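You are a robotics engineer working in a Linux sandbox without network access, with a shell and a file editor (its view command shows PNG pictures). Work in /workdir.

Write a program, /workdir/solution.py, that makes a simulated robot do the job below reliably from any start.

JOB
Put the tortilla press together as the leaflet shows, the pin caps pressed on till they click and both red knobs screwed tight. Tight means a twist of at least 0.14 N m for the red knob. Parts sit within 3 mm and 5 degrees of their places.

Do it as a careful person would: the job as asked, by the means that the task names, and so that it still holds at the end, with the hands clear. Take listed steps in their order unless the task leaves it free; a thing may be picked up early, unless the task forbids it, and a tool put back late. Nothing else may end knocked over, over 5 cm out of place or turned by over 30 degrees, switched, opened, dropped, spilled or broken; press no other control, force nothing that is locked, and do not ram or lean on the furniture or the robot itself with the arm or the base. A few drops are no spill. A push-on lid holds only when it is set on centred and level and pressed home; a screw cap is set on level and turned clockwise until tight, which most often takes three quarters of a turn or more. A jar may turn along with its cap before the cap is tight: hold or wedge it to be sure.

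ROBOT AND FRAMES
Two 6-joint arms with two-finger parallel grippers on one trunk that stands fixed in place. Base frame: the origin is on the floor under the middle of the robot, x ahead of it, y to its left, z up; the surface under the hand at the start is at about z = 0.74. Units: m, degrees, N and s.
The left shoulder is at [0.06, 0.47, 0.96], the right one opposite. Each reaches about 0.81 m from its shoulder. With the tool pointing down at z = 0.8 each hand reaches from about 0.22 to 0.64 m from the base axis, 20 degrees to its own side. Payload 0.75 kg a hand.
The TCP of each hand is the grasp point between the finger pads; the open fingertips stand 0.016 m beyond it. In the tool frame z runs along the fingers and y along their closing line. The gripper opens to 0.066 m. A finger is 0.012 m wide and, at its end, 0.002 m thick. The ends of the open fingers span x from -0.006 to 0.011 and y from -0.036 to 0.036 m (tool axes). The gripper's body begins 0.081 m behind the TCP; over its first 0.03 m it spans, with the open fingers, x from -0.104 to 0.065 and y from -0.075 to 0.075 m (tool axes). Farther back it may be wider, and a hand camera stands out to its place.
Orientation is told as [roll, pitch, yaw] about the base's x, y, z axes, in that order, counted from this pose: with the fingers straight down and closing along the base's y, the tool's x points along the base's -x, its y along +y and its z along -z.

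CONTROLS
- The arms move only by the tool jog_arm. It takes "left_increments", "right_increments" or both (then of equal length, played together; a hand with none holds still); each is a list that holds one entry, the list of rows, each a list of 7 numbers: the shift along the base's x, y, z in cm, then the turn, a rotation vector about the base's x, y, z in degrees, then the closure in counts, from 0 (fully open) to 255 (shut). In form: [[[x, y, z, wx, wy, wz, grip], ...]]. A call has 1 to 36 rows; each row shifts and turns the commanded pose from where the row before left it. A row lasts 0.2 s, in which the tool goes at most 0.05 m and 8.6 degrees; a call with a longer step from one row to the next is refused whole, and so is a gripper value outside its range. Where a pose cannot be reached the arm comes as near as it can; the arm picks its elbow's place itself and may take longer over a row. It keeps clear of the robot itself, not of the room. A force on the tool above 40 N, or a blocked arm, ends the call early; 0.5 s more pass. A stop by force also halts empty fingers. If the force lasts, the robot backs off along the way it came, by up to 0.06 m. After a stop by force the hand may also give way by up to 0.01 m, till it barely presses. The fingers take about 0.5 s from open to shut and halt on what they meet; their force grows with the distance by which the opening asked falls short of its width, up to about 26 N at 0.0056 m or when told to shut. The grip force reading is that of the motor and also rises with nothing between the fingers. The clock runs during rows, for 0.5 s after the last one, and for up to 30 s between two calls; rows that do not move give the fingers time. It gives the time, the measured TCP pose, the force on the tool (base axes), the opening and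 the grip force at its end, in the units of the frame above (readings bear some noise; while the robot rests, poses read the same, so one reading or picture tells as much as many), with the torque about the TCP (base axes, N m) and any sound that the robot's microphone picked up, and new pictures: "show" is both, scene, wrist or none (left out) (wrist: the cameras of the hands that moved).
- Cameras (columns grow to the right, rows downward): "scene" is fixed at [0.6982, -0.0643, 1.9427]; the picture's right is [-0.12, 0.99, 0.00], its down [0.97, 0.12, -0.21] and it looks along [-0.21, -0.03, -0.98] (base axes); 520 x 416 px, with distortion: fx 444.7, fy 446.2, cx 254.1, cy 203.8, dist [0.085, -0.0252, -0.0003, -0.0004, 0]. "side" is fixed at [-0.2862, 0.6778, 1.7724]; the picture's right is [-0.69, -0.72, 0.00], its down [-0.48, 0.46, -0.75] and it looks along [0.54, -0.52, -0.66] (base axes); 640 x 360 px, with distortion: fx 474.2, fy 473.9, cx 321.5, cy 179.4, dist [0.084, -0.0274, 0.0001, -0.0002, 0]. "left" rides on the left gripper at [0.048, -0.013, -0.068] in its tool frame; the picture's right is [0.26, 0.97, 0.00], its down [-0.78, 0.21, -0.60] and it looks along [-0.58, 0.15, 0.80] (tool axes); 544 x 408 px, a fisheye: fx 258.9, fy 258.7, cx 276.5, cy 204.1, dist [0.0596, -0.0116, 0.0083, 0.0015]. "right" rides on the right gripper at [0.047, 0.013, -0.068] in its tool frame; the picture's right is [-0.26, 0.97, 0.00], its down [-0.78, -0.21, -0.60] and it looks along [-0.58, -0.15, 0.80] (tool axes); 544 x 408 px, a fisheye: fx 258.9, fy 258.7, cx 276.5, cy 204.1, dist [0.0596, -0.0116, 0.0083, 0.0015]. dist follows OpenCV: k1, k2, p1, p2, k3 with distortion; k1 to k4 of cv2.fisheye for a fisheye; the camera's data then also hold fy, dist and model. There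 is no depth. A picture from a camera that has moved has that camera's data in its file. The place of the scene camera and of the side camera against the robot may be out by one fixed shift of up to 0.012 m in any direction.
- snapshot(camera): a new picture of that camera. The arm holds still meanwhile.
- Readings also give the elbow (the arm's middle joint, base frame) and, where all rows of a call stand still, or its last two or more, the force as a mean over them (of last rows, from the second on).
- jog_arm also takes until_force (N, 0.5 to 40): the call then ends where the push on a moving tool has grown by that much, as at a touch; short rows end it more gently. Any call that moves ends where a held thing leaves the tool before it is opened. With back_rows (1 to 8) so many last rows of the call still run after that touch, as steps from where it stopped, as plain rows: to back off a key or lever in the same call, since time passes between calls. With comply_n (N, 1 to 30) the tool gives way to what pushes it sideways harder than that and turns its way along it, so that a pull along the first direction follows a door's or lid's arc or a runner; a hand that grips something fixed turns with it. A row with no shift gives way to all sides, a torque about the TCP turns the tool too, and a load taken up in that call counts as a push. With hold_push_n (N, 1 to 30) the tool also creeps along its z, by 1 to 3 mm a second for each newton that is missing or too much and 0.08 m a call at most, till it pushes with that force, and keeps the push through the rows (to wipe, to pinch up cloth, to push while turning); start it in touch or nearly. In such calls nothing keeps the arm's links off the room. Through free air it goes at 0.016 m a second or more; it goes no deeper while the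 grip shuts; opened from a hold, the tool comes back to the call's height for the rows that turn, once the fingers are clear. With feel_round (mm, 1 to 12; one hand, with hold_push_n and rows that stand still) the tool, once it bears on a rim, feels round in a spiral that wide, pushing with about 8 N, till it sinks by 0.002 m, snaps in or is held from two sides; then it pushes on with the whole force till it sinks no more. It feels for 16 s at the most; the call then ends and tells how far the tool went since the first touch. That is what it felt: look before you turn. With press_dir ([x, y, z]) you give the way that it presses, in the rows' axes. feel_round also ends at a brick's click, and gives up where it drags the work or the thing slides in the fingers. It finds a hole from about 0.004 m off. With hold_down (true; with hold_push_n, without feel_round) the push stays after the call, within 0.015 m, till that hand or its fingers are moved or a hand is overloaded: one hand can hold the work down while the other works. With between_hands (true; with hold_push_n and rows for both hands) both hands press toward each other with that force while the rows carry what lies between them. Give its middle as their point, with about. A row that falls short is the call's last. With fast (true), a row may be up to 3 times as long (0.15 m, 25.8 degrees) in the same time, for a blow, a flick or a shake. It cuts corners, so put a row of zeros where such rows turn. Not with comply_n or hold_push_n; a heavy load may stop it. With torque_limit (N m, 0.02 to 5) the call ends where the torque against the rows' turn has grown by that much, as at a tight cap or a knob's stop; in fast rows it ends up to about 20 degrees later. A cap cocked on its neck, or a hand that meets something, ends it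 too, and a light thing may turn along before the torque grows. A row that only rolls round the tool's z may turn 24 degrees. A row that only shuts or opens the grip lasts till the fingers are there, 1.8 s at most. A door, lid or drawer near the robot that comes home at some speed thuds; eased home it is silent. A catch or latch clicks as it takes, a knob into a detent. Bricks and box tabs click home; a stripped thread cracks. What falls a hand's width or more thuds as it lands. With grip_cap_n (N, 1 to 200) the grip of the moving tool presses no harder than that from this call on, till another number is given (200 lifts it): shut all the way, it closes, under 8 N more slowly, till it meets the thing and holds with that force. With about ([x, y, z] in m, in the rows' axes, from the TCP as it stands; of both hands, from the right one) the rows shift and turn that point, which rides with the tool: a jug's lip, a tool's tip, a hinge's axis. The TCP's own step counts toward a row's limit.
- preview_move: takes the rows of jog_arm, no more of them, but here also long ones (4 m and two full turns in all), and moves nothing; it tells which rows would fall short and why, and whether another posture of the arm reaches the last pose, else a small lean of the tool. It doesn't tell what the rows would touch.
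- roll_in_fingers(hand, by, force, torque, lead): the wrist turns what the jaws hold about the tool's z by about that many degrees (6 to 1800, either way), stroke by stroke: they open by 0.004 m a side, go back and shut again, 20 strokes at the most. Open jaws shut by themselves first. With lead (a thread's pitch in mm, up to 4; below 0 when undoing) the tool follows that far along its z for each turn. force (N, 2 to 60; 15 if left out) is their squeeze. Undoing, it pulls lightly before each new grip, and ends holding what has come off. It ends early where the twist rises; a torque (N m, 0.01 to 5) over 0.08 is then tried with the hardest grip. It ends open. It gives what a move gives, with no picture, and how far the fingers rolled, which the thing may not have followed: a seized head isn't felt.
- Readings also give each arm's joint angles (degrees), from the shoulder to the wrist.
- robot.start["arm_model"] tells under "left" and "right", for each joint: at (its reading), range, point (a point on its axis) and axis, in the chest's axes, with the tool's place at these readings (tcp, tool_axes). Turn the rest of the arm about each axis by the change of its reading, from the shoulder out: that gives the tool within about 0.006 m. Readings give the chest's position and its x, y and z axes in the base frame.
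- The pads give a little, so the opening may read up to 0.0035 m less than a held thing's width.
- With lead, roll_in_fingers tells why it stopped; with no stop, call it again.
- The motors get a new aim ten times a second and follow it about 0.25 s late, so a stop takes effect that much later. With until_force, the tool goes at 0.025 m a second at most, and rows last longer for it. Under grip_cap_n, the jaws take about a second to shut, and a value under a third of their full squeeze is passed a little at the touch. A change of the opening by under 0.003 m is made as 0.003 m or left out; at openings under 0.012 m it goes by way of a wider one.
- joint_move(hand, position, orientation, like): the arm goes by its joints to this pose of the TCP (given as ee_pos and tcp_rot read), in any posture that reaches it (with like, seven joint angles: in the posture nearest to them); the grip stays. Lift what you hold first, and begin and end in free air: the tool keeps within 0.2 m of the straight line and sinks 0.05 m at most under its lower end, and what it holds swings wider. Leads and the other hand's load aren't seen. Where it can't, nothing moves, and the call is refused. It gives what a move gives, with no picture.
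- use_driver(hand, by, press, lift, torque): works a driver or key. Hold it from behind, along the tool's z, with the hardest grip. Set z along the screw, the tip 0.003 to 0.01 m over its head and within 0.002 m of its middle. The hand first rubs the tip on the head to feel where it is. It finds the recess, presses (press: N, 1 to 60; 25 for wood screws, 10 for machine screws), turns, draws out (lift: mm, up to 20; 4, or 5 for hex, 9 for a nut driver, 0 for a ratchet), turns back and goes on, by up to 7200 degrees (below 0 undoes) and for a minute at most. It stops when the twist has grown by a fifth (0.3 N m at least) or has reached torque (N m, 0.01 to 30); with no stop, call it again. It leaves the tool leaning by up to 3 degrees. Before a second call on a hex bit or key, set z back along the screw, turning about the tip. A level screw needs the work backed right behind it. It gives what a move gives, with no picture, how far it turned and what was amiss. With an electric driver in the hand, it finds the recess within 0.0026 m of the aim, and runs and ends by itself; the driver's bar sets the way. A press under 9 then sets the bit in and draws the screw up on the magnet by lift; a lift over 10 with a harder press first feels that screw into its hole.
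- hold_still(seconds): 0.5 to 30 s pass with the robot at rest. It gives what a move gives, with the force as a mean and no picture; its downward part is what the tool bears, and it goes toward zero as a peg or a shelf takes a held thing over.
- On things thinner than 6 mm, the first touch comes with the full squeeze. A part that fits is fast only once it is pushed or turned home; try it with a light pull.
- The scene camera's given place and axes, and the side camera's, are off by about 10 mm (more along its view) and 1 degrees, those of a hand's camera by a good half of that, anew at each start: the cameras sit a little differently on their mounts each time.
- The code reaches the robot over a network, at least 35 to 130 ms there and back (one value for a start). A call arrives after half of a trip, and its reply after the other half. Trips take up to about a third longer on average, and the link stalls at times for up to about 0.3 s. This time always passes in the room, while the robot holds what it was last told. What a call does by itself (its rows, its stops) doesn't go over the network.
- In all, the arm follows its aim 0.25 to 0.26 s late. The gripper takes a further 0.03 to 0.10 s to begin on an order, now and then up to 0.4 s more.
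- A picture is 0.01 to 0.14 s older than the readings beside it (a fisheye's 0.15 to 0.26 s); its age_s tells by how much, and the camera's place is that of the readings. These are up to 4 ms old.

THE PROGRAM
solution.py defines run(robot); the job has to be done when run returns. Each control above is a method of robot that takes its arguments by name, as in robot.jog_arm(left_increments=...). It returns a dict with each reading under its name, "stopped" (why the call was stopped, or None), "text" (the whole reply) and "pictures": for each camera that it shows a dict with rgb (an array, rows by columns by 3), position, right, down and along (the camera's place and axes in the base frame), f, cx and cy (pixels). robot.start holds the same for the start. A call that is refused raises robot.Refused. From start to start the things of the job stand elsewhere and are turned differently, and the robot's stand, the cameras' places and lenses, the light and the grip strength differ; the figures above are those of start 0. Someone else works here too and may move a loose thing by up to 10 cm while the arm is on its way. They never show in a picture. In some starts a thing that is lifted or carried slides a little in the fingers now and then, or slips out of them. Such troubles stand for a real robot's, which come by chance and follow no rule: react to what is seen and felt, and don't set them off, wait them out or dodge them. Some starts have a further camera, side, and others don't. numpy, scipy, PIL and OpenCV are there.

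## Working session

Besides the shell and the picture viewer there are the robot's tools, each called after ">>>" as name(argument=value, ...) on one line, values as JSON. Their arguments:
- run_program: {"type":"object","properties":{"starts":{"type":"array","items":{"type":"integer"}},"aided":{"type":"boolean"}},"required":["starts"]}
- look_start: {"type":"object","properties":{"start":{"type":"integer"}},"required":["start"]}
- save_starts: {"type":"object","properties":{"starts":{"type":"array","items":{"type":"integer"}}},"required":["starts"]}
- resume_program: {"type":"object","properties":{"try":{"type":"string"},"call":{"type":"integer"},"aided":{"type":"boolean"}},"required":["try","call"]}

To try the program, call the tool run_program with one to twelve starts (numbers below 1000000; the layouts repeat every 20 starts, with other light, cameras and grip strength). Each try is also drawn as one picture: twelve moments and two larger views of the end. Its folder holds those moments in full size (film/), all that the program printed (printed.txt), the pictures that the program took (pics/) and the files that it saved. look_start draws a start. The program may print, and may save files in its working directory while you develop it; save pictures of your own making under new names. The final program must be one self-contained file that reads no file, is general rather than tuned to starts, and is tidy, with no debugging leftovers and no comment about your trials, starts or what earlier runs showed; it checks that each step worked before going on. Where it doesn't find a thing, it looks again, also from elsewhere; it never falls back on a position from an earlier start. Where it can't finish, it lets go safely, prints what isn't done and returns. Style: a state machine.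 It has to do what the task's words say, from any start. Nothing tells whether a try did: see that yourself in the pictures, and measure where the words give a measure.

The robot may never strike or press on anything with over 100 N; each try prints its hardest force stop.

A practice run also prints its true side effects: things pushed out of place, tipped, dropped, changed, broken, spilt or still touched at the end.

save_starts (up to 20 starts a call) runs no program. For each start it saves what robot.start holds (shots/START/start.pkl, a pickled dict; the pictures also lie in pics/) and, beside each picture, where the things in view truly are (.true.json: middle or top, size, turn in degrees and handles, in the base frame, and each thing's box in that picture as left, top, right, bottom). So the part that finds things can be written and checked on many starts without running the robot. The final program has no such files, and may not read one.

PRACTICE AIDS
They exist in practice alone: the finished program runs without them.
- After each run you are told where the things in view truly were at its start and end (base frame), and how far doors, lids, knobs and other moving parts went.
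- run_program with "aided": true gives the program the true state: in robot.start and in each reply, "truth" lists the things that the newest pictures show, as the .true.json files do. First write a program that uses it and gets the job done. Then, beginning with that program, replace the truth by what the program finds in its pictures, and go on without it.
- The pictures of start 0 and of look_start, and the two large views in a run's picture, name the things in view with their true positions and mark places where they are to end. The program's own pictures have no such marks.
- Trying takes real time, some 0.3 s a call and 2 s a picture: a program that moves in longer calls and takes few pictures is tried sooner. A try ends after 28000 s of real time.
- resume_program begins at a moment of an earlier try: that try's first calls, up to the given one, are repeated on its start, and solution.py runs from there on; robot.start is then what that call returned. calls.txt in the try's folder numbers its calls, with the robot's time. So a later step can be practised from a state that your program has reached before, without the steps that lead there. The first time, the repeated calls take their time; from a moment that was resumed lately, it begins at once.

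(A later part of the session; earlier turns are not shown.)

```bash
cd /workdir && cat src/g_plan.py src/dev_log.py
```

```text
# ---------------------------------------------------------------- planning

NEVER = 1000.0
LOOSE = ("plate", "lever", "tall", "short", "pin", "knob", "cap")


class Grasp:
    """A way to hold a part: the tool's pose in the part's frame. Only some are fit for mounting the part."""

    def __init__(self, point, closing, lean, width, cost, mounts=True):
        z = turn(closing, lean) @ -Z
        R = np.c_[np.cross(closing, z), closing, z]
        self.point, self.width, self.cost, self.mounts = np.array(point) / 1000, width / 1000, cost, mounts
        self.tool = frame(self.point - R @ CONTACT, R)


def both_ways(*values):
    return sorted({*values, *(-v for v in values)})


def upright_grasps(*heights):
    return [Grasp((0, 0, height), closing, lean, width, cost + 1.5 * k + (lean / 30) ** 2, abs(lean) < 50)
            for closing, width, cost in ((X, 30, 0), (Y, 20, 3)) for k, height in enumerate(heights)
            for lean in both_ways(0, 15, 25, 35, 45, 55)]


def bar_grasps(point):
    return [Grasp(point, Y * s, lean, 30, (lean / 22) ** 2) for s in (1, -1) for lean in both_ways(0, 10, 20, 30, 40)]


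def axial_grasps(point, toward):
    """For parts that are pushed home along their x axis: the hand leans that way."""
    return [Grasp(point, Y * s, -toward * lean * s, 22, ((lean - 32) / 12) ** 2 if lean > 22 else 1, lean > 22)
            for s in (1, -1) for lean in (-45, -20, 0, 15, 26, 32, 39, 48)]


GRASPS = {
    "tall": upright_grasps(62, 88), "short": upright_grasps(57),
    "plate": bar_grasps((9, 0, 28)), "lever": bar_grasps((1, 0, 14)),
    "pin": axial_grasps((-2, 0, 0), 1), "cap": axial_grasps((3, 0, 0), -1),
    "knob": [Grasp((0, 0, 22), Y, lean, 34, (lean / 30) ** 2, lean == 0) for lean in both_ways(0, 18, 35, 50)],
}
ALIKE = {kind: np.array([frame(R=turn(axis, 360 * k / count)) for k in range(count)]) for kind, axis, count in (
    ("tall", Z, 2), ("short", Z, 2), ("plate", Z, 1), ("lever", Z, 1), ("pin", X, 24), ("cap", X, 8), ("knob", Z, 18))}


def backed(T, distance):
    """Tool poses drawn back, half along the fingers and half upward."""
    T = np.array(T)
    T[..., :3, 3] += unit(Z - T[..., :3, 2]) * distance
    return T


def lifted(T, height):
    T = np.array(T)
    T[..., 2, 3] += height
    return T


def strain(chain, q):
    """How awkward postures are."""
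    margin = chain.margin(q)
    return np.where(margin < 0, NEVER, (np.maximum(20 - margin, 0) / 10) ** 2)


def crowding(gap, least=0.001):
    return np.where(gap < least, NEVER, np.maximum(0.012 - gap, 0) * 200)


class Station:
    """Where a part is taken or put: `ways` holds, for each variant, the part's poses from its rest to free air.
    `costs` tells for each side, grasp and variant how well it suits."""

    def __init__(self, world, kind, ways, extra=0.0, cost=0.0, sides=SIDES):
        self.world, self.kind, self.ways, self.cost, self.checked = world, kind, ways, cost, False
        tools = ways[None] @ np.array([g.tool for g in GRASPS[kind]])[:, None, None]
        tools = np.concatenate([backed(tools[:, :, :1], 0.05), tools], 2)
        level = np.abs(tools[:, :, 1, 2, 1]) < 0.2
        self.costs, self.q = np.full((2,) + level.shape, NEVER), np.zeros((2,) + tools.shape[:3] + (6,))
        for k, side in enumerate(SIDES):
            if side in sides:
                chain = world.chains[side]
                self.q[k, level] = chain.solve(tools[level])
                smooth = np.abs(np.diff(self.q[k], axis=2)).max((2, 3)) < 1.0
                cost = strain(chain, self.q[k]).max(2) + extra + 10 * np.abs(tools[:, :, 1, 2, 1])
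                self.costs[k] = np.where(level & smooth, cost, NEVER)

    @classmethod
    def resting(cls, world, kind, T, skews=(0,), **options):
        """A free-standing part. With skews, it may also be taken a little askew, and turns as the fingers shut."""
        middle = apply(T, SHAPES[kind].bound[:3])
        poses = np.vstack([turned(T, Z, skew, middle) @ ALIKE[kind] for skew in skews])
        extra = np.repeat(np.abs(skews) * 0.3, len(ALIKE[kind]))
        return cls(world, kind, np.stack([poses, lifted(poses, 0.03)], 1), extra, **options)

    def check(self, ignore):
        """Add what the surroundings cost."""
        for k, side in enumerate(SIDES):
            obstacles = Obstacles(self.world, side, ignore, other_arm=False)
            for g, grasp in enumerate(GRASPS[self.kind]):
                live = self.costs[k, g] < NEVER
                if live.any():
                    q = self.q[k, g, live]
                    gap = obstacles.of_arm(q.reshape(-1, 6), grasp.width + 0.016).reshape(len(q), -1)
                    self.costs[k, g, live] += crowding(gap.min(1))
        self.checked = True


class Carry:
    """One trip of a part in a hand: how it is taken, and to which poses it is brought."""

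    def __init__(self, side, grasp, taken, way, mounts, cost):
        self.side, self.grasp, self.taken, self.way, self.mounts, self.cost = side, grasp, taken, way, mounts, cost


class Planner:
    """Plans how parts get to their seats, by way of free places on the table where one grasp won't do."""

    def __init__(self, world):
        self.world, self.rng, self.reserved = world, world.rng, []

    def free_places(self, part, count=140):
        world, rest = self.world, RESTS[part.kind][0]
        xy = self.rng.uniform((0.22, -0.56), (0.66, 0.56), (900, 2))
        xy[::3] = self.rng.uniform((0.22, -0.2), (0.5, 0.2), (300, 2))
        poses = np.array([flat(x, y, self.rng.uniform(0, 360)) @ rest for x, y in xy])
        points = carried(poses, part.shape.points[::max(1, len(part.shape.points) // 60)])
        gap = Obstacles(world, "left", [part], other_arm=False).of_points(points, table=False)
        room = Obstacles(world, "left", world.parts, False, self.reserved).of_points(points, table=False)
        good = np.flatnonzero((gap > 0.022) & (room > 0.008) & (points[..., 1].max(1) < 0.58))[:count]
        return [Station.resting(world, part.kind, poses[i], cost=6 + (0.05 - gap[i]) * 200 + (0.05 - room[i]) * 80
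                                + self.rng.uniform(0, 0.5)) for i in good]

    def carry(self, part, seat, ignore=(), aside=False):
        """The next trip toward the seat, or None. With `aside` the part is only to be put out of the way."""
        kind, ignore = part.kind, [part, *ignore]
        grasps, skews = GRASPS[kind], (0, 12, -12, 22, -22) if kind in ("tall", "short") else (0,)
        origin = Station.resting(self.world, kind, part.pose(), skews)
        origin.check(ignore)
        holding = np.array([g.cost for g in grasps]) + self.rng.uniform(0, 0.2, len(grasps))
        mounting = seat.costs.min(2) + np.where([g.mounts for g in grasps], holding, NEVER)
        direct = origin.costs.min(2) + mounting + NEVER * aside
        places = self.free_places(part) if direct.min() > 9 and origin.costs.min() < NEVER else []
        chain, cost = [], direct.min()
        choice = np.unravel_index(np.argmin(direct), direct.shape)
        while places:
            trip = self.by_way_of(places, origin.costs.min(2), holding, mounting, aside)
            unchecked = [p for p in trip[1] if not p.checked]
            if trip[0] >= cost:
                break
            if not unchecked:
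                cost, chain, choice = trip
                break
            for place in unchecked:
                place.check(ignore)
        note("carry", kind, "cost %.1f" % cost, "direct %.1f" % direct.min(), choice, [p.ways[0, 0, :2, 3] for p in chain])  #D
        if cost >= NEVER:
            return None
        goal = chain[0] if chain else seat
        return Carry(SIDES[choice[0]], grasps[choice[1]], inv(part.pose()) @ origin.ways[np.argmin(origin.costs[choice]), 0],
                     goal.ways[np.argmin(goal.costs[choice])], not chain, cost)

    @staticmethod
    def by_way_of(places, taking, holding, mounting, aside):
        """The cheapest way over one or two of the places: (cost, places, first side and grasp)."""
        at = np.array([p.costs.min(2).ravel() for p in places])
        fees, hold = np.array([p.cost for p in places]), np.tile(holding, 2) * 0.5
        last = fees + np.minimum((at + mounting.ravel()).min(1), 60 if aside else NEVER)
        onward = at + hold + last[:, None]
        second = fees + (at + onward.min(0)).min(1)
        first = at + hold + np.minimum(last, second)[:, None] + taking.ravel()
        p, g = np.unravel_index(np.argmin(first), first.shape)
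        chain = [places[p]]
        if second[p] < last[p]:
            chain.append(places[np.argmin(onward[:, np.argmin(at[p] + onward.min(0))])])
        return first[p, g], chain, np.unravel_index(g, taking.shape)

    def loose_parts(self):
        return [p for p in self.world.parts if p.known and p.kind in LOOSE and p.parent is None]

    def drag(self, part, grasps, goals, tries=600):
        """The best way found to slide a part to one of the (pose, cost) goals:
        (cost, side, grasp, the part's poses, loose parts in the way)."""
        world, start, u = self.world, part.pose(), np.linspace(0, 1, 13)
        others, options = [p for p in self.loose_parts() if p is not part], []
        for _ in range(tries):
            (goal, fee), grasp = goals[self.rng.integers(len(goals))], grasps[self.rng.integers(len(grasps))]
            a, b = apply(start, grasp.point), apply(goal, grasp.point)
            bulge = self.rng.normal(size=3) * (0.2, 0.2, 0) * norm(b - a)
            held = a + u[:, None] * (b - a) + (4 * u * (1 - u))[:, None] * bulge
            swing = wrap(heading(goal[:3, 0]) - heading(start[:3, 0])) * (u + self.rng.uniform(-0.8, 0.8) * u * (1 - u))
            poses = np.tile(np.eye(4), (len(u), 1, 1))
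            poses[:, :3, :3] = spin(2, np.radians(swing)) @ start[:3, :3]
            poses[:, :3, 3] = held - poses[:, :3, :3] @ grasp.point
            fee += grasp.cost + 12 * twisting(poses, grasp.point, part.shape.bound[3]) + abs(swing[-1]) / 45
            for side in SIDES:
                q = world.chains[side].solve(np.vstack([backed(poses[:1] @ grasp.tool, 0.05), poses @ grasp.tool]))
                cost = fee + strain(world.chains[side], q).max()
                if cost < NEVER and np.abs(np.diff(q, axis=0)).max() < 1:
                    options.append((cost, side, grasp, poses, q))
        best = (NEVER,)
        for cost, side, grasp, poses, q in sorted(options, key=lambda o: o[0])[:120]:
            if cost > best[0]:
                break
            rim = carried(poses, part.shape.P[part.shape.rank < 220 / len(part.shape.P)])

            def gaps(obstacles):
                return np.minimum(obstacles.of_points(rim, table=False), obstacles.of_arm(q[1:], grasp.width + 0.01, table=False))

            fixed = gaps(Obstacles(world, side, [part, *others], other_arm=False))
            if fixed.min() > min(0.012, fixed[0] - 0.001):
                near = [(p, gaps(Obstacles(world, side, other_arm=False, only=p))) for p in others]
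                blockers = [p for p, gap in near if gap.min() < min(0.016, max(gap[0] - 0.001, 0.005))]
                cost += 100 * max(0.04 - fixed[3:].min(), 0) + sum(9 if p.shape.bound[3] > 0.1 else 3 for p in blockers)
                if cost < best[0]:
                    best = (cost, side, grasp, poses, blockers)
        return best

    def viewpoint(self, arm, targets, toward=None, distance=0.17, extra=()):
        """A pose from which the hand's camera sees these points, if possible from the direction `toward`:
        (cost, pose)."""
        world, count, targets = self.world, 500, np.atleast_2d(targets)
        tools = np.array([frame(R=tool_axes(*angles)) for angles in self.rng.uniform((-180, -20, -25), (180, 60, 25), (count, 3))])
        sight = tools[:, :3, :3] @ unit(np.array([-0.3, 0.08 * arm.sign, 1]))
        far = distance * self.rng.uniform(0.85, 1.2, count) * np.where(np.arange(count) % 3, 1, 1.7)
        eyes = targets.mean(0) - sight * far[:, None]
        tools[:, :3, 3] = eyes - tools[:, :3, :3] @ world.cameras[arm.side].local[:3, 3]
        q = arm.chain.solve(tools)
        cost = 0.5 * strain(arm.chain, q) + 4 * far / distance + 0.4 * np.abs(q - arm.posture()).max(1)
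        if toward is not None:
            cost += 8 * (1 + sight @ unit(toward))
        order = [k for k in np.argsort(cost)[:80] if cost[k] < 100]
        if not order:
            return NEVER, None
        obstacles = Obstacles(world, arm.side, extra=extra)
        gaps = obstacles.of_arm(q[order], arm.opening, arm.load())
        for k, gap in zip(order, gaps):
            view = frame(-eyes[k])
            rays = targets - eyes[k]
            hits = cast_all([(s, view @ T) for s, T in obstacles.solids], unit(rays))[0]
            cost[k] += NEVER * (gap < 0.022) + 10 * np.mean(hits < norm(rays, axis=1) - 0.012)
        k = min(order, key=lambda k: cost[k])
        return cost[k], tools[k]


def twisting(poses, point, radius):
    """The hardest twist on the fingers while a flat thing slides along these poses, as a share of its worst."""
    shift = np.diff(poses[:, :2, 3], axis=0)
    swing = np.diff(np.unwrap(np.arctan2(poses[:, 1, 0], poses[:, 0, 0]))) * radius
    arm = (poses[:-1, :3, :3] @ point)[:, :2] / radius
    moment = swing - (arm[:, 0] * shift[:, 1] - arm[:, 1] * shift[:, 0])
    return np.max(np.abs(moment) / (np.hypot(norm(shift, axis=1), swing) + 1e-6))




# ---- development only
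import pickle, time, os, io, zlib, traceback, json
np.set_printoptions(precision=3, suppress=True, linewidth=220)
DEV = {"t": 0.0, "n": 0, "pic": 0, "notes": None}
def note(*a):
    if DEV["notes"] is None:
        DEV["notes"] = open("notes.txt", "a")
    print("[%d %.0f]" % (DEV["n"], DEV["t"]), *a, file=DEV["notes"], flush=True)
class Logged:
    def __init__(s, robot):
        s._r = robot; s.start = robot.start; s.Refused = robot.Refused; s.f = open("log.pkl", "wb"); s._put("start", {}, robot.start)
    def _put(s, name, k, d):
        e = {a: b for a, b in d.items() if a != "pictures"}
        DEV["t"] = d.get("time", DEV["t"])
        job = DEV.get("job")
        extra = {a.side: (a.aim, a.meant) for a in job.arms.values()} if job else None
        pickle.dump((name, k, e, extra, DEV["n"]), s.f); s.f.flush()
        if d.get("stopped"): note("STOPPED", d["stopped"])
        odd = [l for l in d.get("text", "").split("\n") if not l.startswith(("time:", "left", "right", "chest", "hardest", "stops so far"))]
        if odd and name != "snapshot" and name != "start": note("TEXT", odd)
    def __getattr__(s, name):
        def f(**k):
            d = getattr(s._r, name)(**k); DEV["n"] += 1; s._put(name, k, d); return d
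        return f
def _named():
    G = globals(); m = {}
    for k, v in G.items():
        if isinstance(v, (type, Shape)) and getattr(v, "__module__", None) == G.get("__name__"): m["g:" + k] = v
    for k, v in SHAPES.items(): m["s:" + k] = v
    return m
def dev_dumps(o):
    ids = {id(v): k for k, v in _named().items()}; b = io.BytesIO()
    class P(pickle.Pickler):
        def persistent_id(s, x):
            if isinstance(x, Logged): return "robot"
            if isinstance(x, Picture): return "none"
            return ids.get(id(x))
    P(b).dump(o); return b.getvalue()
def dev_loads(data, robot=None):
    m = _named(); m["robot"] = robot; m["none"] = None
    class U(pickle.Unpickler):
        def persistent_load(s, k): return m[k]
    return U(io.BytesIO(data)).load()
def dev_checkpoint(job, state):
    os.makedirs("ck", exist_ok=True); note("== STATE", state)
    open("ck/%04d.pkl" % DEV["n"], "wb").write(dev_dumps((job, state, DEV["t"], DEV["n"], DEV["pic"])))
def dev_trouble():
    note("TROUBLE", traceback.format_exc().strip().split("\n")[-1], [f.name for f in traceback.extract_tb(__import__("sys").exc_info()[2])])
def dev_before(world):
    return dev_dumps(world)
def dev_draw(pic, fits, sc=1.5):
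    im = cv2.resize((255 * (pic.raw[:, :, ::-1] / 255.) ** 0.7).astype(np.uint8), None, fx=sc, fy=sc, interpolation=cv2.INTER_CUBIC)
    for p, e in fits.items():
        uv = pic.project(apply(e.pose, e.points))
        for u, g, s in zip(uv, e.good, e.strong):
            c = ((0, 255, 0) if s else (255, 255, 0)) if g > 0.3 else ((0, 0, 255) if s else (255, 0, 255))
            cv2.circle(im, (int((u[0] + .5) * sc), int((u[1] + .5) * sc)), 1 if sc > 1.2 else 0, c, -1)
        c = uv.mean(0); cv2.putText(im, "%s %.2f s%.1f" % (p.kind, e.quality, e.surprise), (int(c[0] * sc) - 30, max(12, int(uv[:, 1].min() * sc) - 4)), 0, 0.4, (255, 255, 255) if e.taken else (0, 0, 255), 1)
    return im
def dev_overlay(world, pic, fits, before):
    os.makedirs("ov", exist_ok=True); DEV["pic"] += 1
    name = "ov/%04d_%s" % (DEV["n"], pic.camera)
    meta = dict(f=pic.focal[0], fy=pic.focal[1], cx=pic.centre[0], cy=pic.centre[1], dist=pic.dist, model="fisheye" if pic.fisheye else "x", rgb=cv2.imencode(".png", pic.raw, [cv2.IMWRITE_PNG_COMPRESSION, 1])[1])
    pickle.dump((zlib.compress(before, 1), pic.camera, meta), open(name + ".pkl", "wb"))
    note("look", pic.camera, " ".join("%s%s:%.2f/%.0f/%.1f" % ("" if e.taken else "!", p.kind, e.quality, e.support, e.surprise) for p, e in fits.items() if e.support >= 10 and (pic.camera != "scene" or not e.taken)))
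def dev_run(robot):
    robot = Logged(robot); state = "survey"
    if robot.start["time"] > 0:
        cfg = open("/workdir/resume.txt").read().split()
        job, state, t, DEV["n"], DEV["pic"] = dev_loads(open("/workdir/runs/%s/ck/%04d.pkl" % (cfg[0], int(cfg[1])), "rb").read(), robot)
        note("resumed", t, robot.start["time"])
        old = job.world.state; job.world.set_state(job.world.read_state(robot.start))
        note("drift", [np.degrees(old[s][0] - job.world.state[s][0]) for s in SIDES])
    else:
        job = Job(robot)
    DEV["job"] = job
    try:
        if robot.start["time"] > 0 and os.path.exists("/workdir/resume.py"):
            env = dict(globals(), job=job, state=state); exec(open("/workdir/resume.py").read(), env); state = env["state"]
        job.run(state)
    except Exception:
        note(traceback.format_exc()); print(traceback.format_exc()[-700:])
    note("final", [(p.kind, p.pose()[:3, 3].round(4).tolist()) for p in job.world.parts if p.known])
def dev_pose(seat, part):
    R = seat.host.pose()[:3, :3]
    t = twist_to(seat.goal(part, 0.0), part.pose()).reshape(2, 3) @ R * [[1000], [57.3]]
    return "at %s rot %s lead %s" % (t[0].round(1), t[1].round(1), (seat.offset(part, seat.lead) * 1000).round(1))
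```

```bash
cd /workdir && cat src/a_geom.py src/b_shapes.py
```

```text
import itertools
import math

import cv2
import numpy as np
from scipy.spatial import ConvexHull
from scipy.spatial.transform import Rotation

# ---------------------------------------------------------------- geometry

TABLE = 0.74
X, Y, Z = np.eye(3)
TOOL_DOWN = np.diag([-1.0, 1.0, -1.0])
norm = np.linalg.norm


def unit(v):
    return v / (norm(v, axis=-1, keepdims=True) + 1e-12)


def rot(vec):
    """Rotation matrix of a rotation vector in radians."""
    return cv2.Rodrigues(np.asarray(vec, float))[0]


def turn(axis, degrees):
    return rot(axis * math.radians(degrees))


def rotvec(R):
    return Rotation.from_matrix(R).as_rotvec()


def frame(p=(0, 0, 0), R=None):
    T = np.eye(4)
    T[:3, 3] = p
    if R is not None:
        T[:3, :3] = R
    return T


def flat(x, y, yaw, z=TABLE):
    return frame((x, y, z), turn(Z, yaw))


def inv(T):
    return frame(-T[:3, :3].T @ T[:3, 3], T[:3, :3].T)


def apply(T, points):
    return np.asarray(points, float) @ T[:3, :3].T + T[:3, 3]


def shifted(T, d):
    return frame(T[:3, 3] + d, T[:3, :3])


def nudged(T, twist):
    """T shifted by twist[:3] and turned about its own origin by twist[3:]."""
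    return frame(T[:3, 3] + twist[:3], rot(twist[3:]) @ T[:3, :3])


def turned(T, axis, degrees, centre):
    """T turned about the line through `centre` along `axis`."""
    R = turn(axis, degrees)
    return frame(centre - R @ centre, R) @ T


def twist_to(A, B):
    return np.r_[B[:3, 3] - A[:3, 3], rotvec(B[:3, :3] @ A[:3, :3].T)]


def angle(A, B):
    return math.degrees(norm(twist_to(A, B)[3:]))


def heading(v):
    return math.degrees(math.atan2(v[1], v[0]))


def wrap(degrees, period=360.0):
    return (degrees + period / 2) % period - period / 2


def tool_axes(yaw, lean=0.0, side_lean=0.0):
    """Fingers down, then leaning toward the heading `yaw` and to the left of it."""
    return turn(Z, yaw) @ turn(X, side_lean) @ turn(Y, -lean) @ TOOL_DOWN


def spin(axis, angles):
    """Rotation matrices about the coordinate axis number `axis`, for any array of angles in radians."""
    R = np.zeros(np.shape(angles) + (3, 3))
    i, j = (axis + 1) % 3, (axis + 2) % 3
    R[..., axis, axis] = 1
    R[..., i, i] = R[..., j, j] = np.cos(angles)
    R[..., j, i] = np.sin(angles)
    R[..., i, j] = -R[..., j, i]
    return R


class Chain:
    """Kinematics of one arm: waist, shoulder, elbow and a spherical wrist. Takes arrays of postures, in radians."""

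    LOW, HIGH = np.radians([-130, -70, 24, -160, 12, -165]), np.radians([130, 65, 160, 160, 118, 165])
    STIFFNESS = np.array([62, 280, 150, 115, 140, 100])

    def __init__(self, model, chest):
        points = np.array(model["point"])[[0, 1, 3, 4, 5, 6]] + chest
        mirror = np.sign(model["axis"][0][2])
        self.signs = np.array([mirror, 1, 1, mirror, 1, mirror])
        self.shoulder = points[1]
        upper = points[2] - points[1]
        self.upper = norm(upper)
        reach = upper[:2] @ unit(points[4, :2] - points[1, :2])
        self.bend = math.atan2(reach, upper[2]) - math.radians(model["at"][1])
        self.fore = norm(points[4] - points[2])
        self.hand = norm(np.array(model["tcp"]) + chest - points[4])

    def read(self, angles, tool):
        """The posture that best agrees with the rounded readings of the joints and of the tool."""
        q = np.radians(np.array(angles)[[0, 1, 3, 4, 5, 6]]) * self.signs
        weights = np.array([6, 6, 6, 1, 1, 1])
        J = self.jacobian(q, tool[:3, 3]) * weights[:, None]
        return q + np.linalg.solve(J.T @ J + np.eye(6), J.T @ (twist_to(self.pose(q), tool) * weights))

    def links(self, q):
        """Tool pose, elbow and wrist."""
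        waist = spin(2, q[..., 0])
        elbow = self.shoulder + (waist @ spin(1, q[..., 1] + self.bend))[..., 2] * self.upper
        forearm = waist @ spin(1, q[..., 1] + q[..., 2])
        wrist = elbow + forearm[..., 2] * self.fore
        T = np.tile(np.eye(4), q.shape[:-1] + (1, 1))
        T[..., :3, :3] = forearm @ spin(2, q[..., 3]) @ spin(1, q[..., 4]) @ spin(2, q[..., 5])
        T[..., :3, 3] = wrist + T[..., :3, 2] * self.hand
        return T, elbow, wrist

    def pose(self, q):
        return self.links(q)[0]

    def jacobian(self, q, point):
        T, elbow, wrist = self.links(q)
        across, forearm = spin(2, q[0])[:, 1], unit(wrist - elbow)
        axes = np.array([Z, across, across, forearm, rot(forearm * q[3]) @ across, T[:3, 2]])
        arms = point - np.array([self.shoulder, self.shoulder, elbow, wrist, wrist, wrist])
        return np.vstack([np.cross(axes, arms).T, axes.T])

    def solve(self, T):
        """Joint angles with the elbow up; the elbow is straight where the pose is out of reach."""
        w = T[..., :3, 3] - T[..., :3, 2] * self.hand - self.shoulder
        cos = np.clip((np.sum(w * w, -1) - self.upper ** 2 - self.fore ** 2) / (2 * self.upper * self.fore), -1, 1)
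        knee = np.arccos(cos)
        rise = np.arctan2(self.fore * np.sin(knee), self.upper + self.fore * cos)
        q1, q3 = np.arctan2(w[..., 1], w[..., 0]), knee + self.bend
        q2 = np.arctan2(np.hypot(w[..., 0], w[..., 1]), w[..., 2]) - rise - self.bend
        W = np.swapaxes(spin(2, q1) @ spin(1, q2 + q3), -1, -2) @ T[..., :3, :3]
        return np.stack([q1, q2, q3, np.arctan2(W[..., 1, 2], W[..., 0, 2]), np.arccos(np.clip(W[..., 2, 2], -1, 1)),
                         np.arctan2(W[..., 2, 1], -W[..., 2, 0])], -1)

    def margin(self, q):
        """Degrees by which a posture stays inside the joint ranges in use, and the elbow off the side wall."""
        elbow_y = self.shoulder[1] + self.upper * np.sin(q[..., 0]) * np.sin(q[..., 1] + self.bend)
        return np.minimum(np.degrees(np.minimum(q - self.LOW, self.HIGH - q).min(-1)), (elbow_y + 0.54) * 1000)

    def droop(self, q):
        """How far the joints give under the arm's weight, and half the width of their friction bands."""
        forearm = self.fore * math.sin(q[1] + q[2])
        reach = self.upper * math.sin(q[1] + self.bend) + forearm
        return (np.radians([0, 2.3 * reach, 2.0 * forearm, 0, 0.15, -0.1]),
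                np.radians([0.16, 0.25 + 1.15 * abs(reach), 0.42, 0.17, 0.2, 0.17]))


# ---------------------------------------------------------------- shapes of the parts, in mm

WOOD, RED, GREEN, PAPER, OTHER, CLOTH = range(6)


def prism(outline, low, high, axis=2):
    return np.vstack([np.insert(np.array(outline, float), axis, h, axis=1) for h in (low, high)])


def block(low, high):
    return np.array(list(itertools.product(*zip(low, high))), float)


def outline(left, right, low, high, below=0.0, above=0.0):
    """A rectangle with its lower and upper corners cut off."""
    lower = [(left, low + below), (left + below, low), (right - below, low), (right, low + below)]
    upper = [(right, high - above), (right - above, high), (left + above, high), (left, high - above)]
    return np.array(lower[:4 if below else 1] + ([] if below else lower[3:]) + (upper if above else upper[1:3]))


def board(profile, half_width, bevel=1.0):
    """A profile in the x-z plane, drawn out along y, with bevelled edges."""
    along = unit(np.roll(profile, -1, 0) - profile)
    inward = np.c_[-along[:, 1], along[:, 0]]
    before = np.roll(inward, 1, 0)
    inner = profile + bevel * (inward + before) / (1 + np.sum(inward * before, 1, keepdims=True))
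    return np.vstack([prism(profile, bevel - half_width, half_width - bevel, 1),
                      prism(inner, -half_width, half_width, 1)])


def lathe(profile, axis, centre=(0, 0, 0), sides=24):
    """A solid of (position, radius) pairs around one axis."""
    a = (np.arange(sides) + 0.5) * 2 * math.pi / sides
    return np.vstack([np.insert(r * np.c_[np.cos(a), np.sin(a)], axis, h, axis=1) for h, r in profile]) + centre


def spread(count):
    return (np.arange(count) * 0.618034 + 0.3) % 1


class Shape:
    """A union of convex pieces, with samples of its edges and of its surface."""

    def __init__(self, pieces, material=None, holes=(), boxes=None, step=1.0, skin=90):
        self.material, self.holes, self.step = material, holes, step / 1000
        self.pieces = [v / 1000 for v, _ in pieces]
        self.colours = [c for _, c in pieces]
        hulls = [ConvexHull(v) for v in self.pieces]
        self.planes = [h.equations[np.unique(h.equations.round(5), axis=0, return_index=True)[1]] for h in hulls]
        self.balls = np.array([self.ball(v) for v in self.pieces])
        self.bound = self.ball(np.vstack(self.pieces))
        spans = np.array(boxes) / 1000 if boxes else np.array([(v.min(0), v.max(0)) for v in self.pieces])
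        self.boxes = [(s.mean(0), (s[1] - s[0]) / 2) for s in spans]
        self.boxed = boxes is not None or all(len(p) < 20 for p in self.planes) and material != "paper"
        if material:
            self.sample_edges(hulls, holes)
            self.sample_skin(hulls, skin)
            self.points = np.vstack([self.skin, self.P[self.rank < 150 / len(self.P)]])

    @staticmethod
    def ball(points):
        centre = (points.min(0) + points.max(0)) / 2
        return np.r_[centre, norm(points - centre, axis=1).max()]

    def sample_edges(self, hulls, holes):
        rows = []
        for hull, colour in zip(hulls, self.colours):
            normals = hull.equations[:, :3]
            for i, k in itertools.product(range(len(normals)), range(3)):
                j = hull.neighbors[i, k]
                if j > i and normals[i] @ normals[j] < 0.9999:
                    a, b = hull.points[np.delete(hull.simplices[i], k)]
                    n = max(1, round(norm(b - a) / self.step))
                    same = np.r_[unit(b - a), normals[i], normals[j], colour]
                    rows.append(np.c_[np.linspace(a, b, 2 * n + 1)[1::2], np.tile(same, (n, 1))])
        E = np.vstack(rows)
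        for one, two in ((slice(6, 9), slice(9, 12)), (slice(9, 12), slice(6, 9))):
            n1, n2 = E[:, one], E[:, two]
            onward = unit(n2 - n1 * np.sum(n1 * n2, 1, keepdims=True))
            E = E[~self.inside(E[:, :3] + 2e-4 * onward - 2e-5 * n1) & ~self.inside(E[:, :3] + 2e-4 * n1 - 2e-5 * onward)]
        solid = len(E)
        for centre, normal, radius, colour in holes:
            ring = unit(lathe([(0, 1)], int(np.argmax(np.abs(normal))), sides=round(6.28e-3 * radius / self.step)))
            same = np.tile(np.r_[normal, normal, colour], (len(ring), 1))
            E = np.vstack([E, np.c_[(centre + ring * radius) / 1000, np.cross(normal, ring), same]])
        self.P, self.T, self.A, self.B = E[:, :3], E[:, 3:6], E[:, 6:9], E[:, 9:12]
        self.colour, self.rank = E[:, 12].astype(int), spread(len(E))
        self.mark = (np.arange(len(E)) >= solid) | (self.colour == OTHER)
        self.smooth = (np.sum(self.A * self.B, 1) > 0.8) & (np.arange(len(E)) < solid)

    def sample_skin(self, hulls, count):
        faces = np.vstack([h.points[h.simplices] for h in hulls])
        normals = np.vstack([h.equations[:, :3] for h in hulls])
        colours = np.concatenate([[c] * len(h.simplices) for h, c in zip(hulls, self.colours)])
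        area = norm(np.cross(faces[:, 1] - faces[:, 0], faces[:, 2] - faces[:, 0]), axis=1) / 2
        rng = np.random.default_rng(0)
        pick = rng.choice(len(area), 20 * count, p=area / area.sum())
        points = np.einsum("ij,ijk->ik", rng.dirichlet(np.ones(3), len(pick)), faces[pick])
        outer = ~self.inside(points + 1e-4 * normals[pick])
        points, pick = points[outer], pick[outer]
        both, chosen, gap = np.c_[points, normals[pick] * 0.15 * self.bound[3]], [], np.inf
        for _ in range(count):
            chosen.append(np.argmax(gap))
            gap = np.minimum(gap, norm(both - both[chosen[-1]], axis=1))
        owner = np.argmin(norm(both[:, None] - both[chosen], axis=2), 1)
        share = np.bincount(owner, minlength=count) * area.sum() / len(outer)
        self.skin, self.skin_colour = points[chosen], colours[pick[chosen]]
        self.skin_area = normals[pick[chosen]] * share[:, None]

    def inside(self, points):
        return np.any([(points @ p[:, :3].T + p[:, 3]).max(1) < 0 for p in self.planes], 0)

    def distance(self, points):
        """Signed distance of points from the shape, on the safe side."""
        if not self.boxed:
            return np.min([(points @ p[:, :3].T + p[:, 3]).max(1) for p in self.planes], 0)
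        gaps = [np.abs(points - centre) - half for centre, half in self.boxes]
        return np.min([norm(np.maximum(g, 0), axis=1) + np.minimum(g.max(1), 0) for g in gaps], 0)

    def cast(self, origin, rays):
        """Distance along each unit ray to the shape; infinite where it misses."""
        found = np.full(len(rays), np.inf)
        to = self.balls[:, :3] - origin
        ahead = rays @ to.T
        near = (np.sum(to * to, 1) - np.maximum(ahead, 0) ** 2 < self.balls[:, 3] ** 2)
        for k in np.flatnonzero(near.any(0)):
            planes, which = self.planes[k], np.flatnonzero(near[:, k])
            slope = rays[which] @ planes[:, :3].T
            t = -(planes[:, :3] @ origin + planes[:, 3]) / np.where(np.abs(slope) < 1e-12, 1e-12, slope)
            enter, leave = np.where(slope < 0, t, 0).max(1), np.where(slope < 0, np.inf, t).min(1)
            found[which] = np.minimum(found[which], np.where(np.maximum(enter, 0) < leave, enter, np.inf))
        return found


SLOT_X, SLOT_Y, BASE_TOP = 109.7, 26.5, 32.0
PLATE_STUD, LEVER_STUD = (-55, -56, 14), (120, 0, 26)


def base_shape():
    pieces, inner = [], 94.7
    for low, high, half, flare in ((0, 12, 10.6, 2), (12, BASE_TOP, 6.5, 3)):
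        pieces.append(block((-inner, -90, low), (inner, 90, high)))
        a, b = SLOT_Y - half, SLOT_Y + half
        tongue = [(inner, a), (124, a), (130, a - flare), (inner, -a), (124, -a), (130, flare - a)]
        cheek = [(inner, b), (124, b), (130, b + flare), (130, 81.5), (121.5, 90), (inner, 90)]
        pieces += [prism(np.array(tongue) * (sx, 1), low, high) for sx in (1, -1)]
        pieces += [prism(np.array(cheek) * s, low, high) for s in itertools.product((1, -1), repeat=2)]
    boxes = [((-inner, -90, 0), (inner, 90, BASE_TOP))]
    boxes += [((-130, a, 0), (130, b, BASE_TOP)) for a, b in ((-90, -33), (-20, 20), (33, 90))]
    return Shape([(v, WOOD) for v in pieces], "base", boxes=boxes, step=2, skin=220)


def bores(x, z, half_width):
    return [(np.array([x, s * half_width, z]), s * Y, 7.0, WOOD) for s in (1, -1)]


def stud(at):
    return lathe([(0, 2.5), (12, 2.5)], 2, at, 12), OTHER


def upright_shape(height):
    pieces = [board(outline(-15, 15, 0, 10), 10), board(outline(-15, 15, 10, 34), 6),
              board(outline(-15, 15, 34, height, above=7), 10)]
    return Shape([(v, WOOD) for v in pieces], "pale", bores(0, height - 18, 10), skin=140,
                 boxes=[((-15, -10, 0), (15, 10, height))])


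def plate_shape():
    slab = prism(outline(-85, 85, -85, 85, 8, 8), 0, 14)
    rib = board(np.array([(-68, 14), (85, 14), (85, 46), (-62, 46), (-68, 40)], float), 15, 0.01)
    tongue = board(np.array([(85, 18), (119, 18), (125, 24), (125, 40), (119, 46), (85, 46)], float), 15, 0.01)
    return Shape([(slab, WOOD), (rib, WOOD), (tongue, WOOD), stud(PLATE_STUD)], "plate", bores(110, 32, 15),
                 boxes=[(v.min(0), v.max(0)) for v in (slab, rib, tongue, stud(PLATE_STUD)[0])], step=1.5, skin=260)


OCTAGON = 11 / math.cos(math.pi / 8)
KNOB_PROFILE = [(0, 8.7), (20.3, 16.4), (29.8, 15.4), (36, 10.3)]
SHAPES = {
    "leaflet": Shape([(prism([(-97, 0), (55, 265), (97, 0)], -210, 210, 1), PAPER)], "paper", step=4, skin=200),
    "base": base_shape(),
    "plate": plate_shape(),
    "lever": Shape([(board(outline(-140.5, 140.5, 0, 26, 5, 5), 15), WOOD), stud(LEVER_STUD)], "pale",
                   bores(-126, 13, 15), step=1.5, skin=200),
    "rest": Shape([(block((-37.5, -55, 0), (37.5, 55, 16)), WOOD)], "rest", step=2,
                  boxes=[((-37.5, -55, 0), (37.5, 55, 22))]),
    "tall": upright_shape(110),
    "short": upright_shape(82),
    "pin": Shape([(lathe([(-6, 11), (6, 11)], 0), GREEN), (lathe([(6, 5), (90.5, 5), (93, 3)], 0), WOOD)], "pale"),
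    "cap": Shape([(lathe([(-9, OCTAGON), (9, OCTAGON)], 0, sides=8), GREEN)], "green",
                 [(np.array([-9, 0, 0]), -X, 7.0, GREEN)], step=0.7, skin=70),
    "knob": Shape([(lathe(KNOB_PROFILE, 2), RED)], "red", skin=70),
}

FINGER = [np.vstack([block((-0.5, 0.3, 18.5), (7.5, 2.7, 19)), block((-20, 4, -33), (19.5, 22.5, -32.5)),
                     block((-26, 7, -55), (18, 27, -49))]),
          lathe([(7, 10.5), (27, 10.5)], 1, (17.5, 0, -50.5), 12), block((-23, 7, -81), (20, 27, -55))]
FINGERS = [Shape([(v * (1, side, 1), OTHER) for v in FINGER]) for side in (1, -1)]
PALM = Shape([(block(*span), OTHER) for span in (
    ((-22, -76, -102), (20, 76, -76)), ((-40, -28, -225), (25, 28, -100)), ((-106, -30, -138), (-40, 30, -93)),
    ((20, -26, -95), (65, 26, -68)))])
LINK = Shape([(block((-30, -30, -25), (30, 30, 325)), OTHER)])
```

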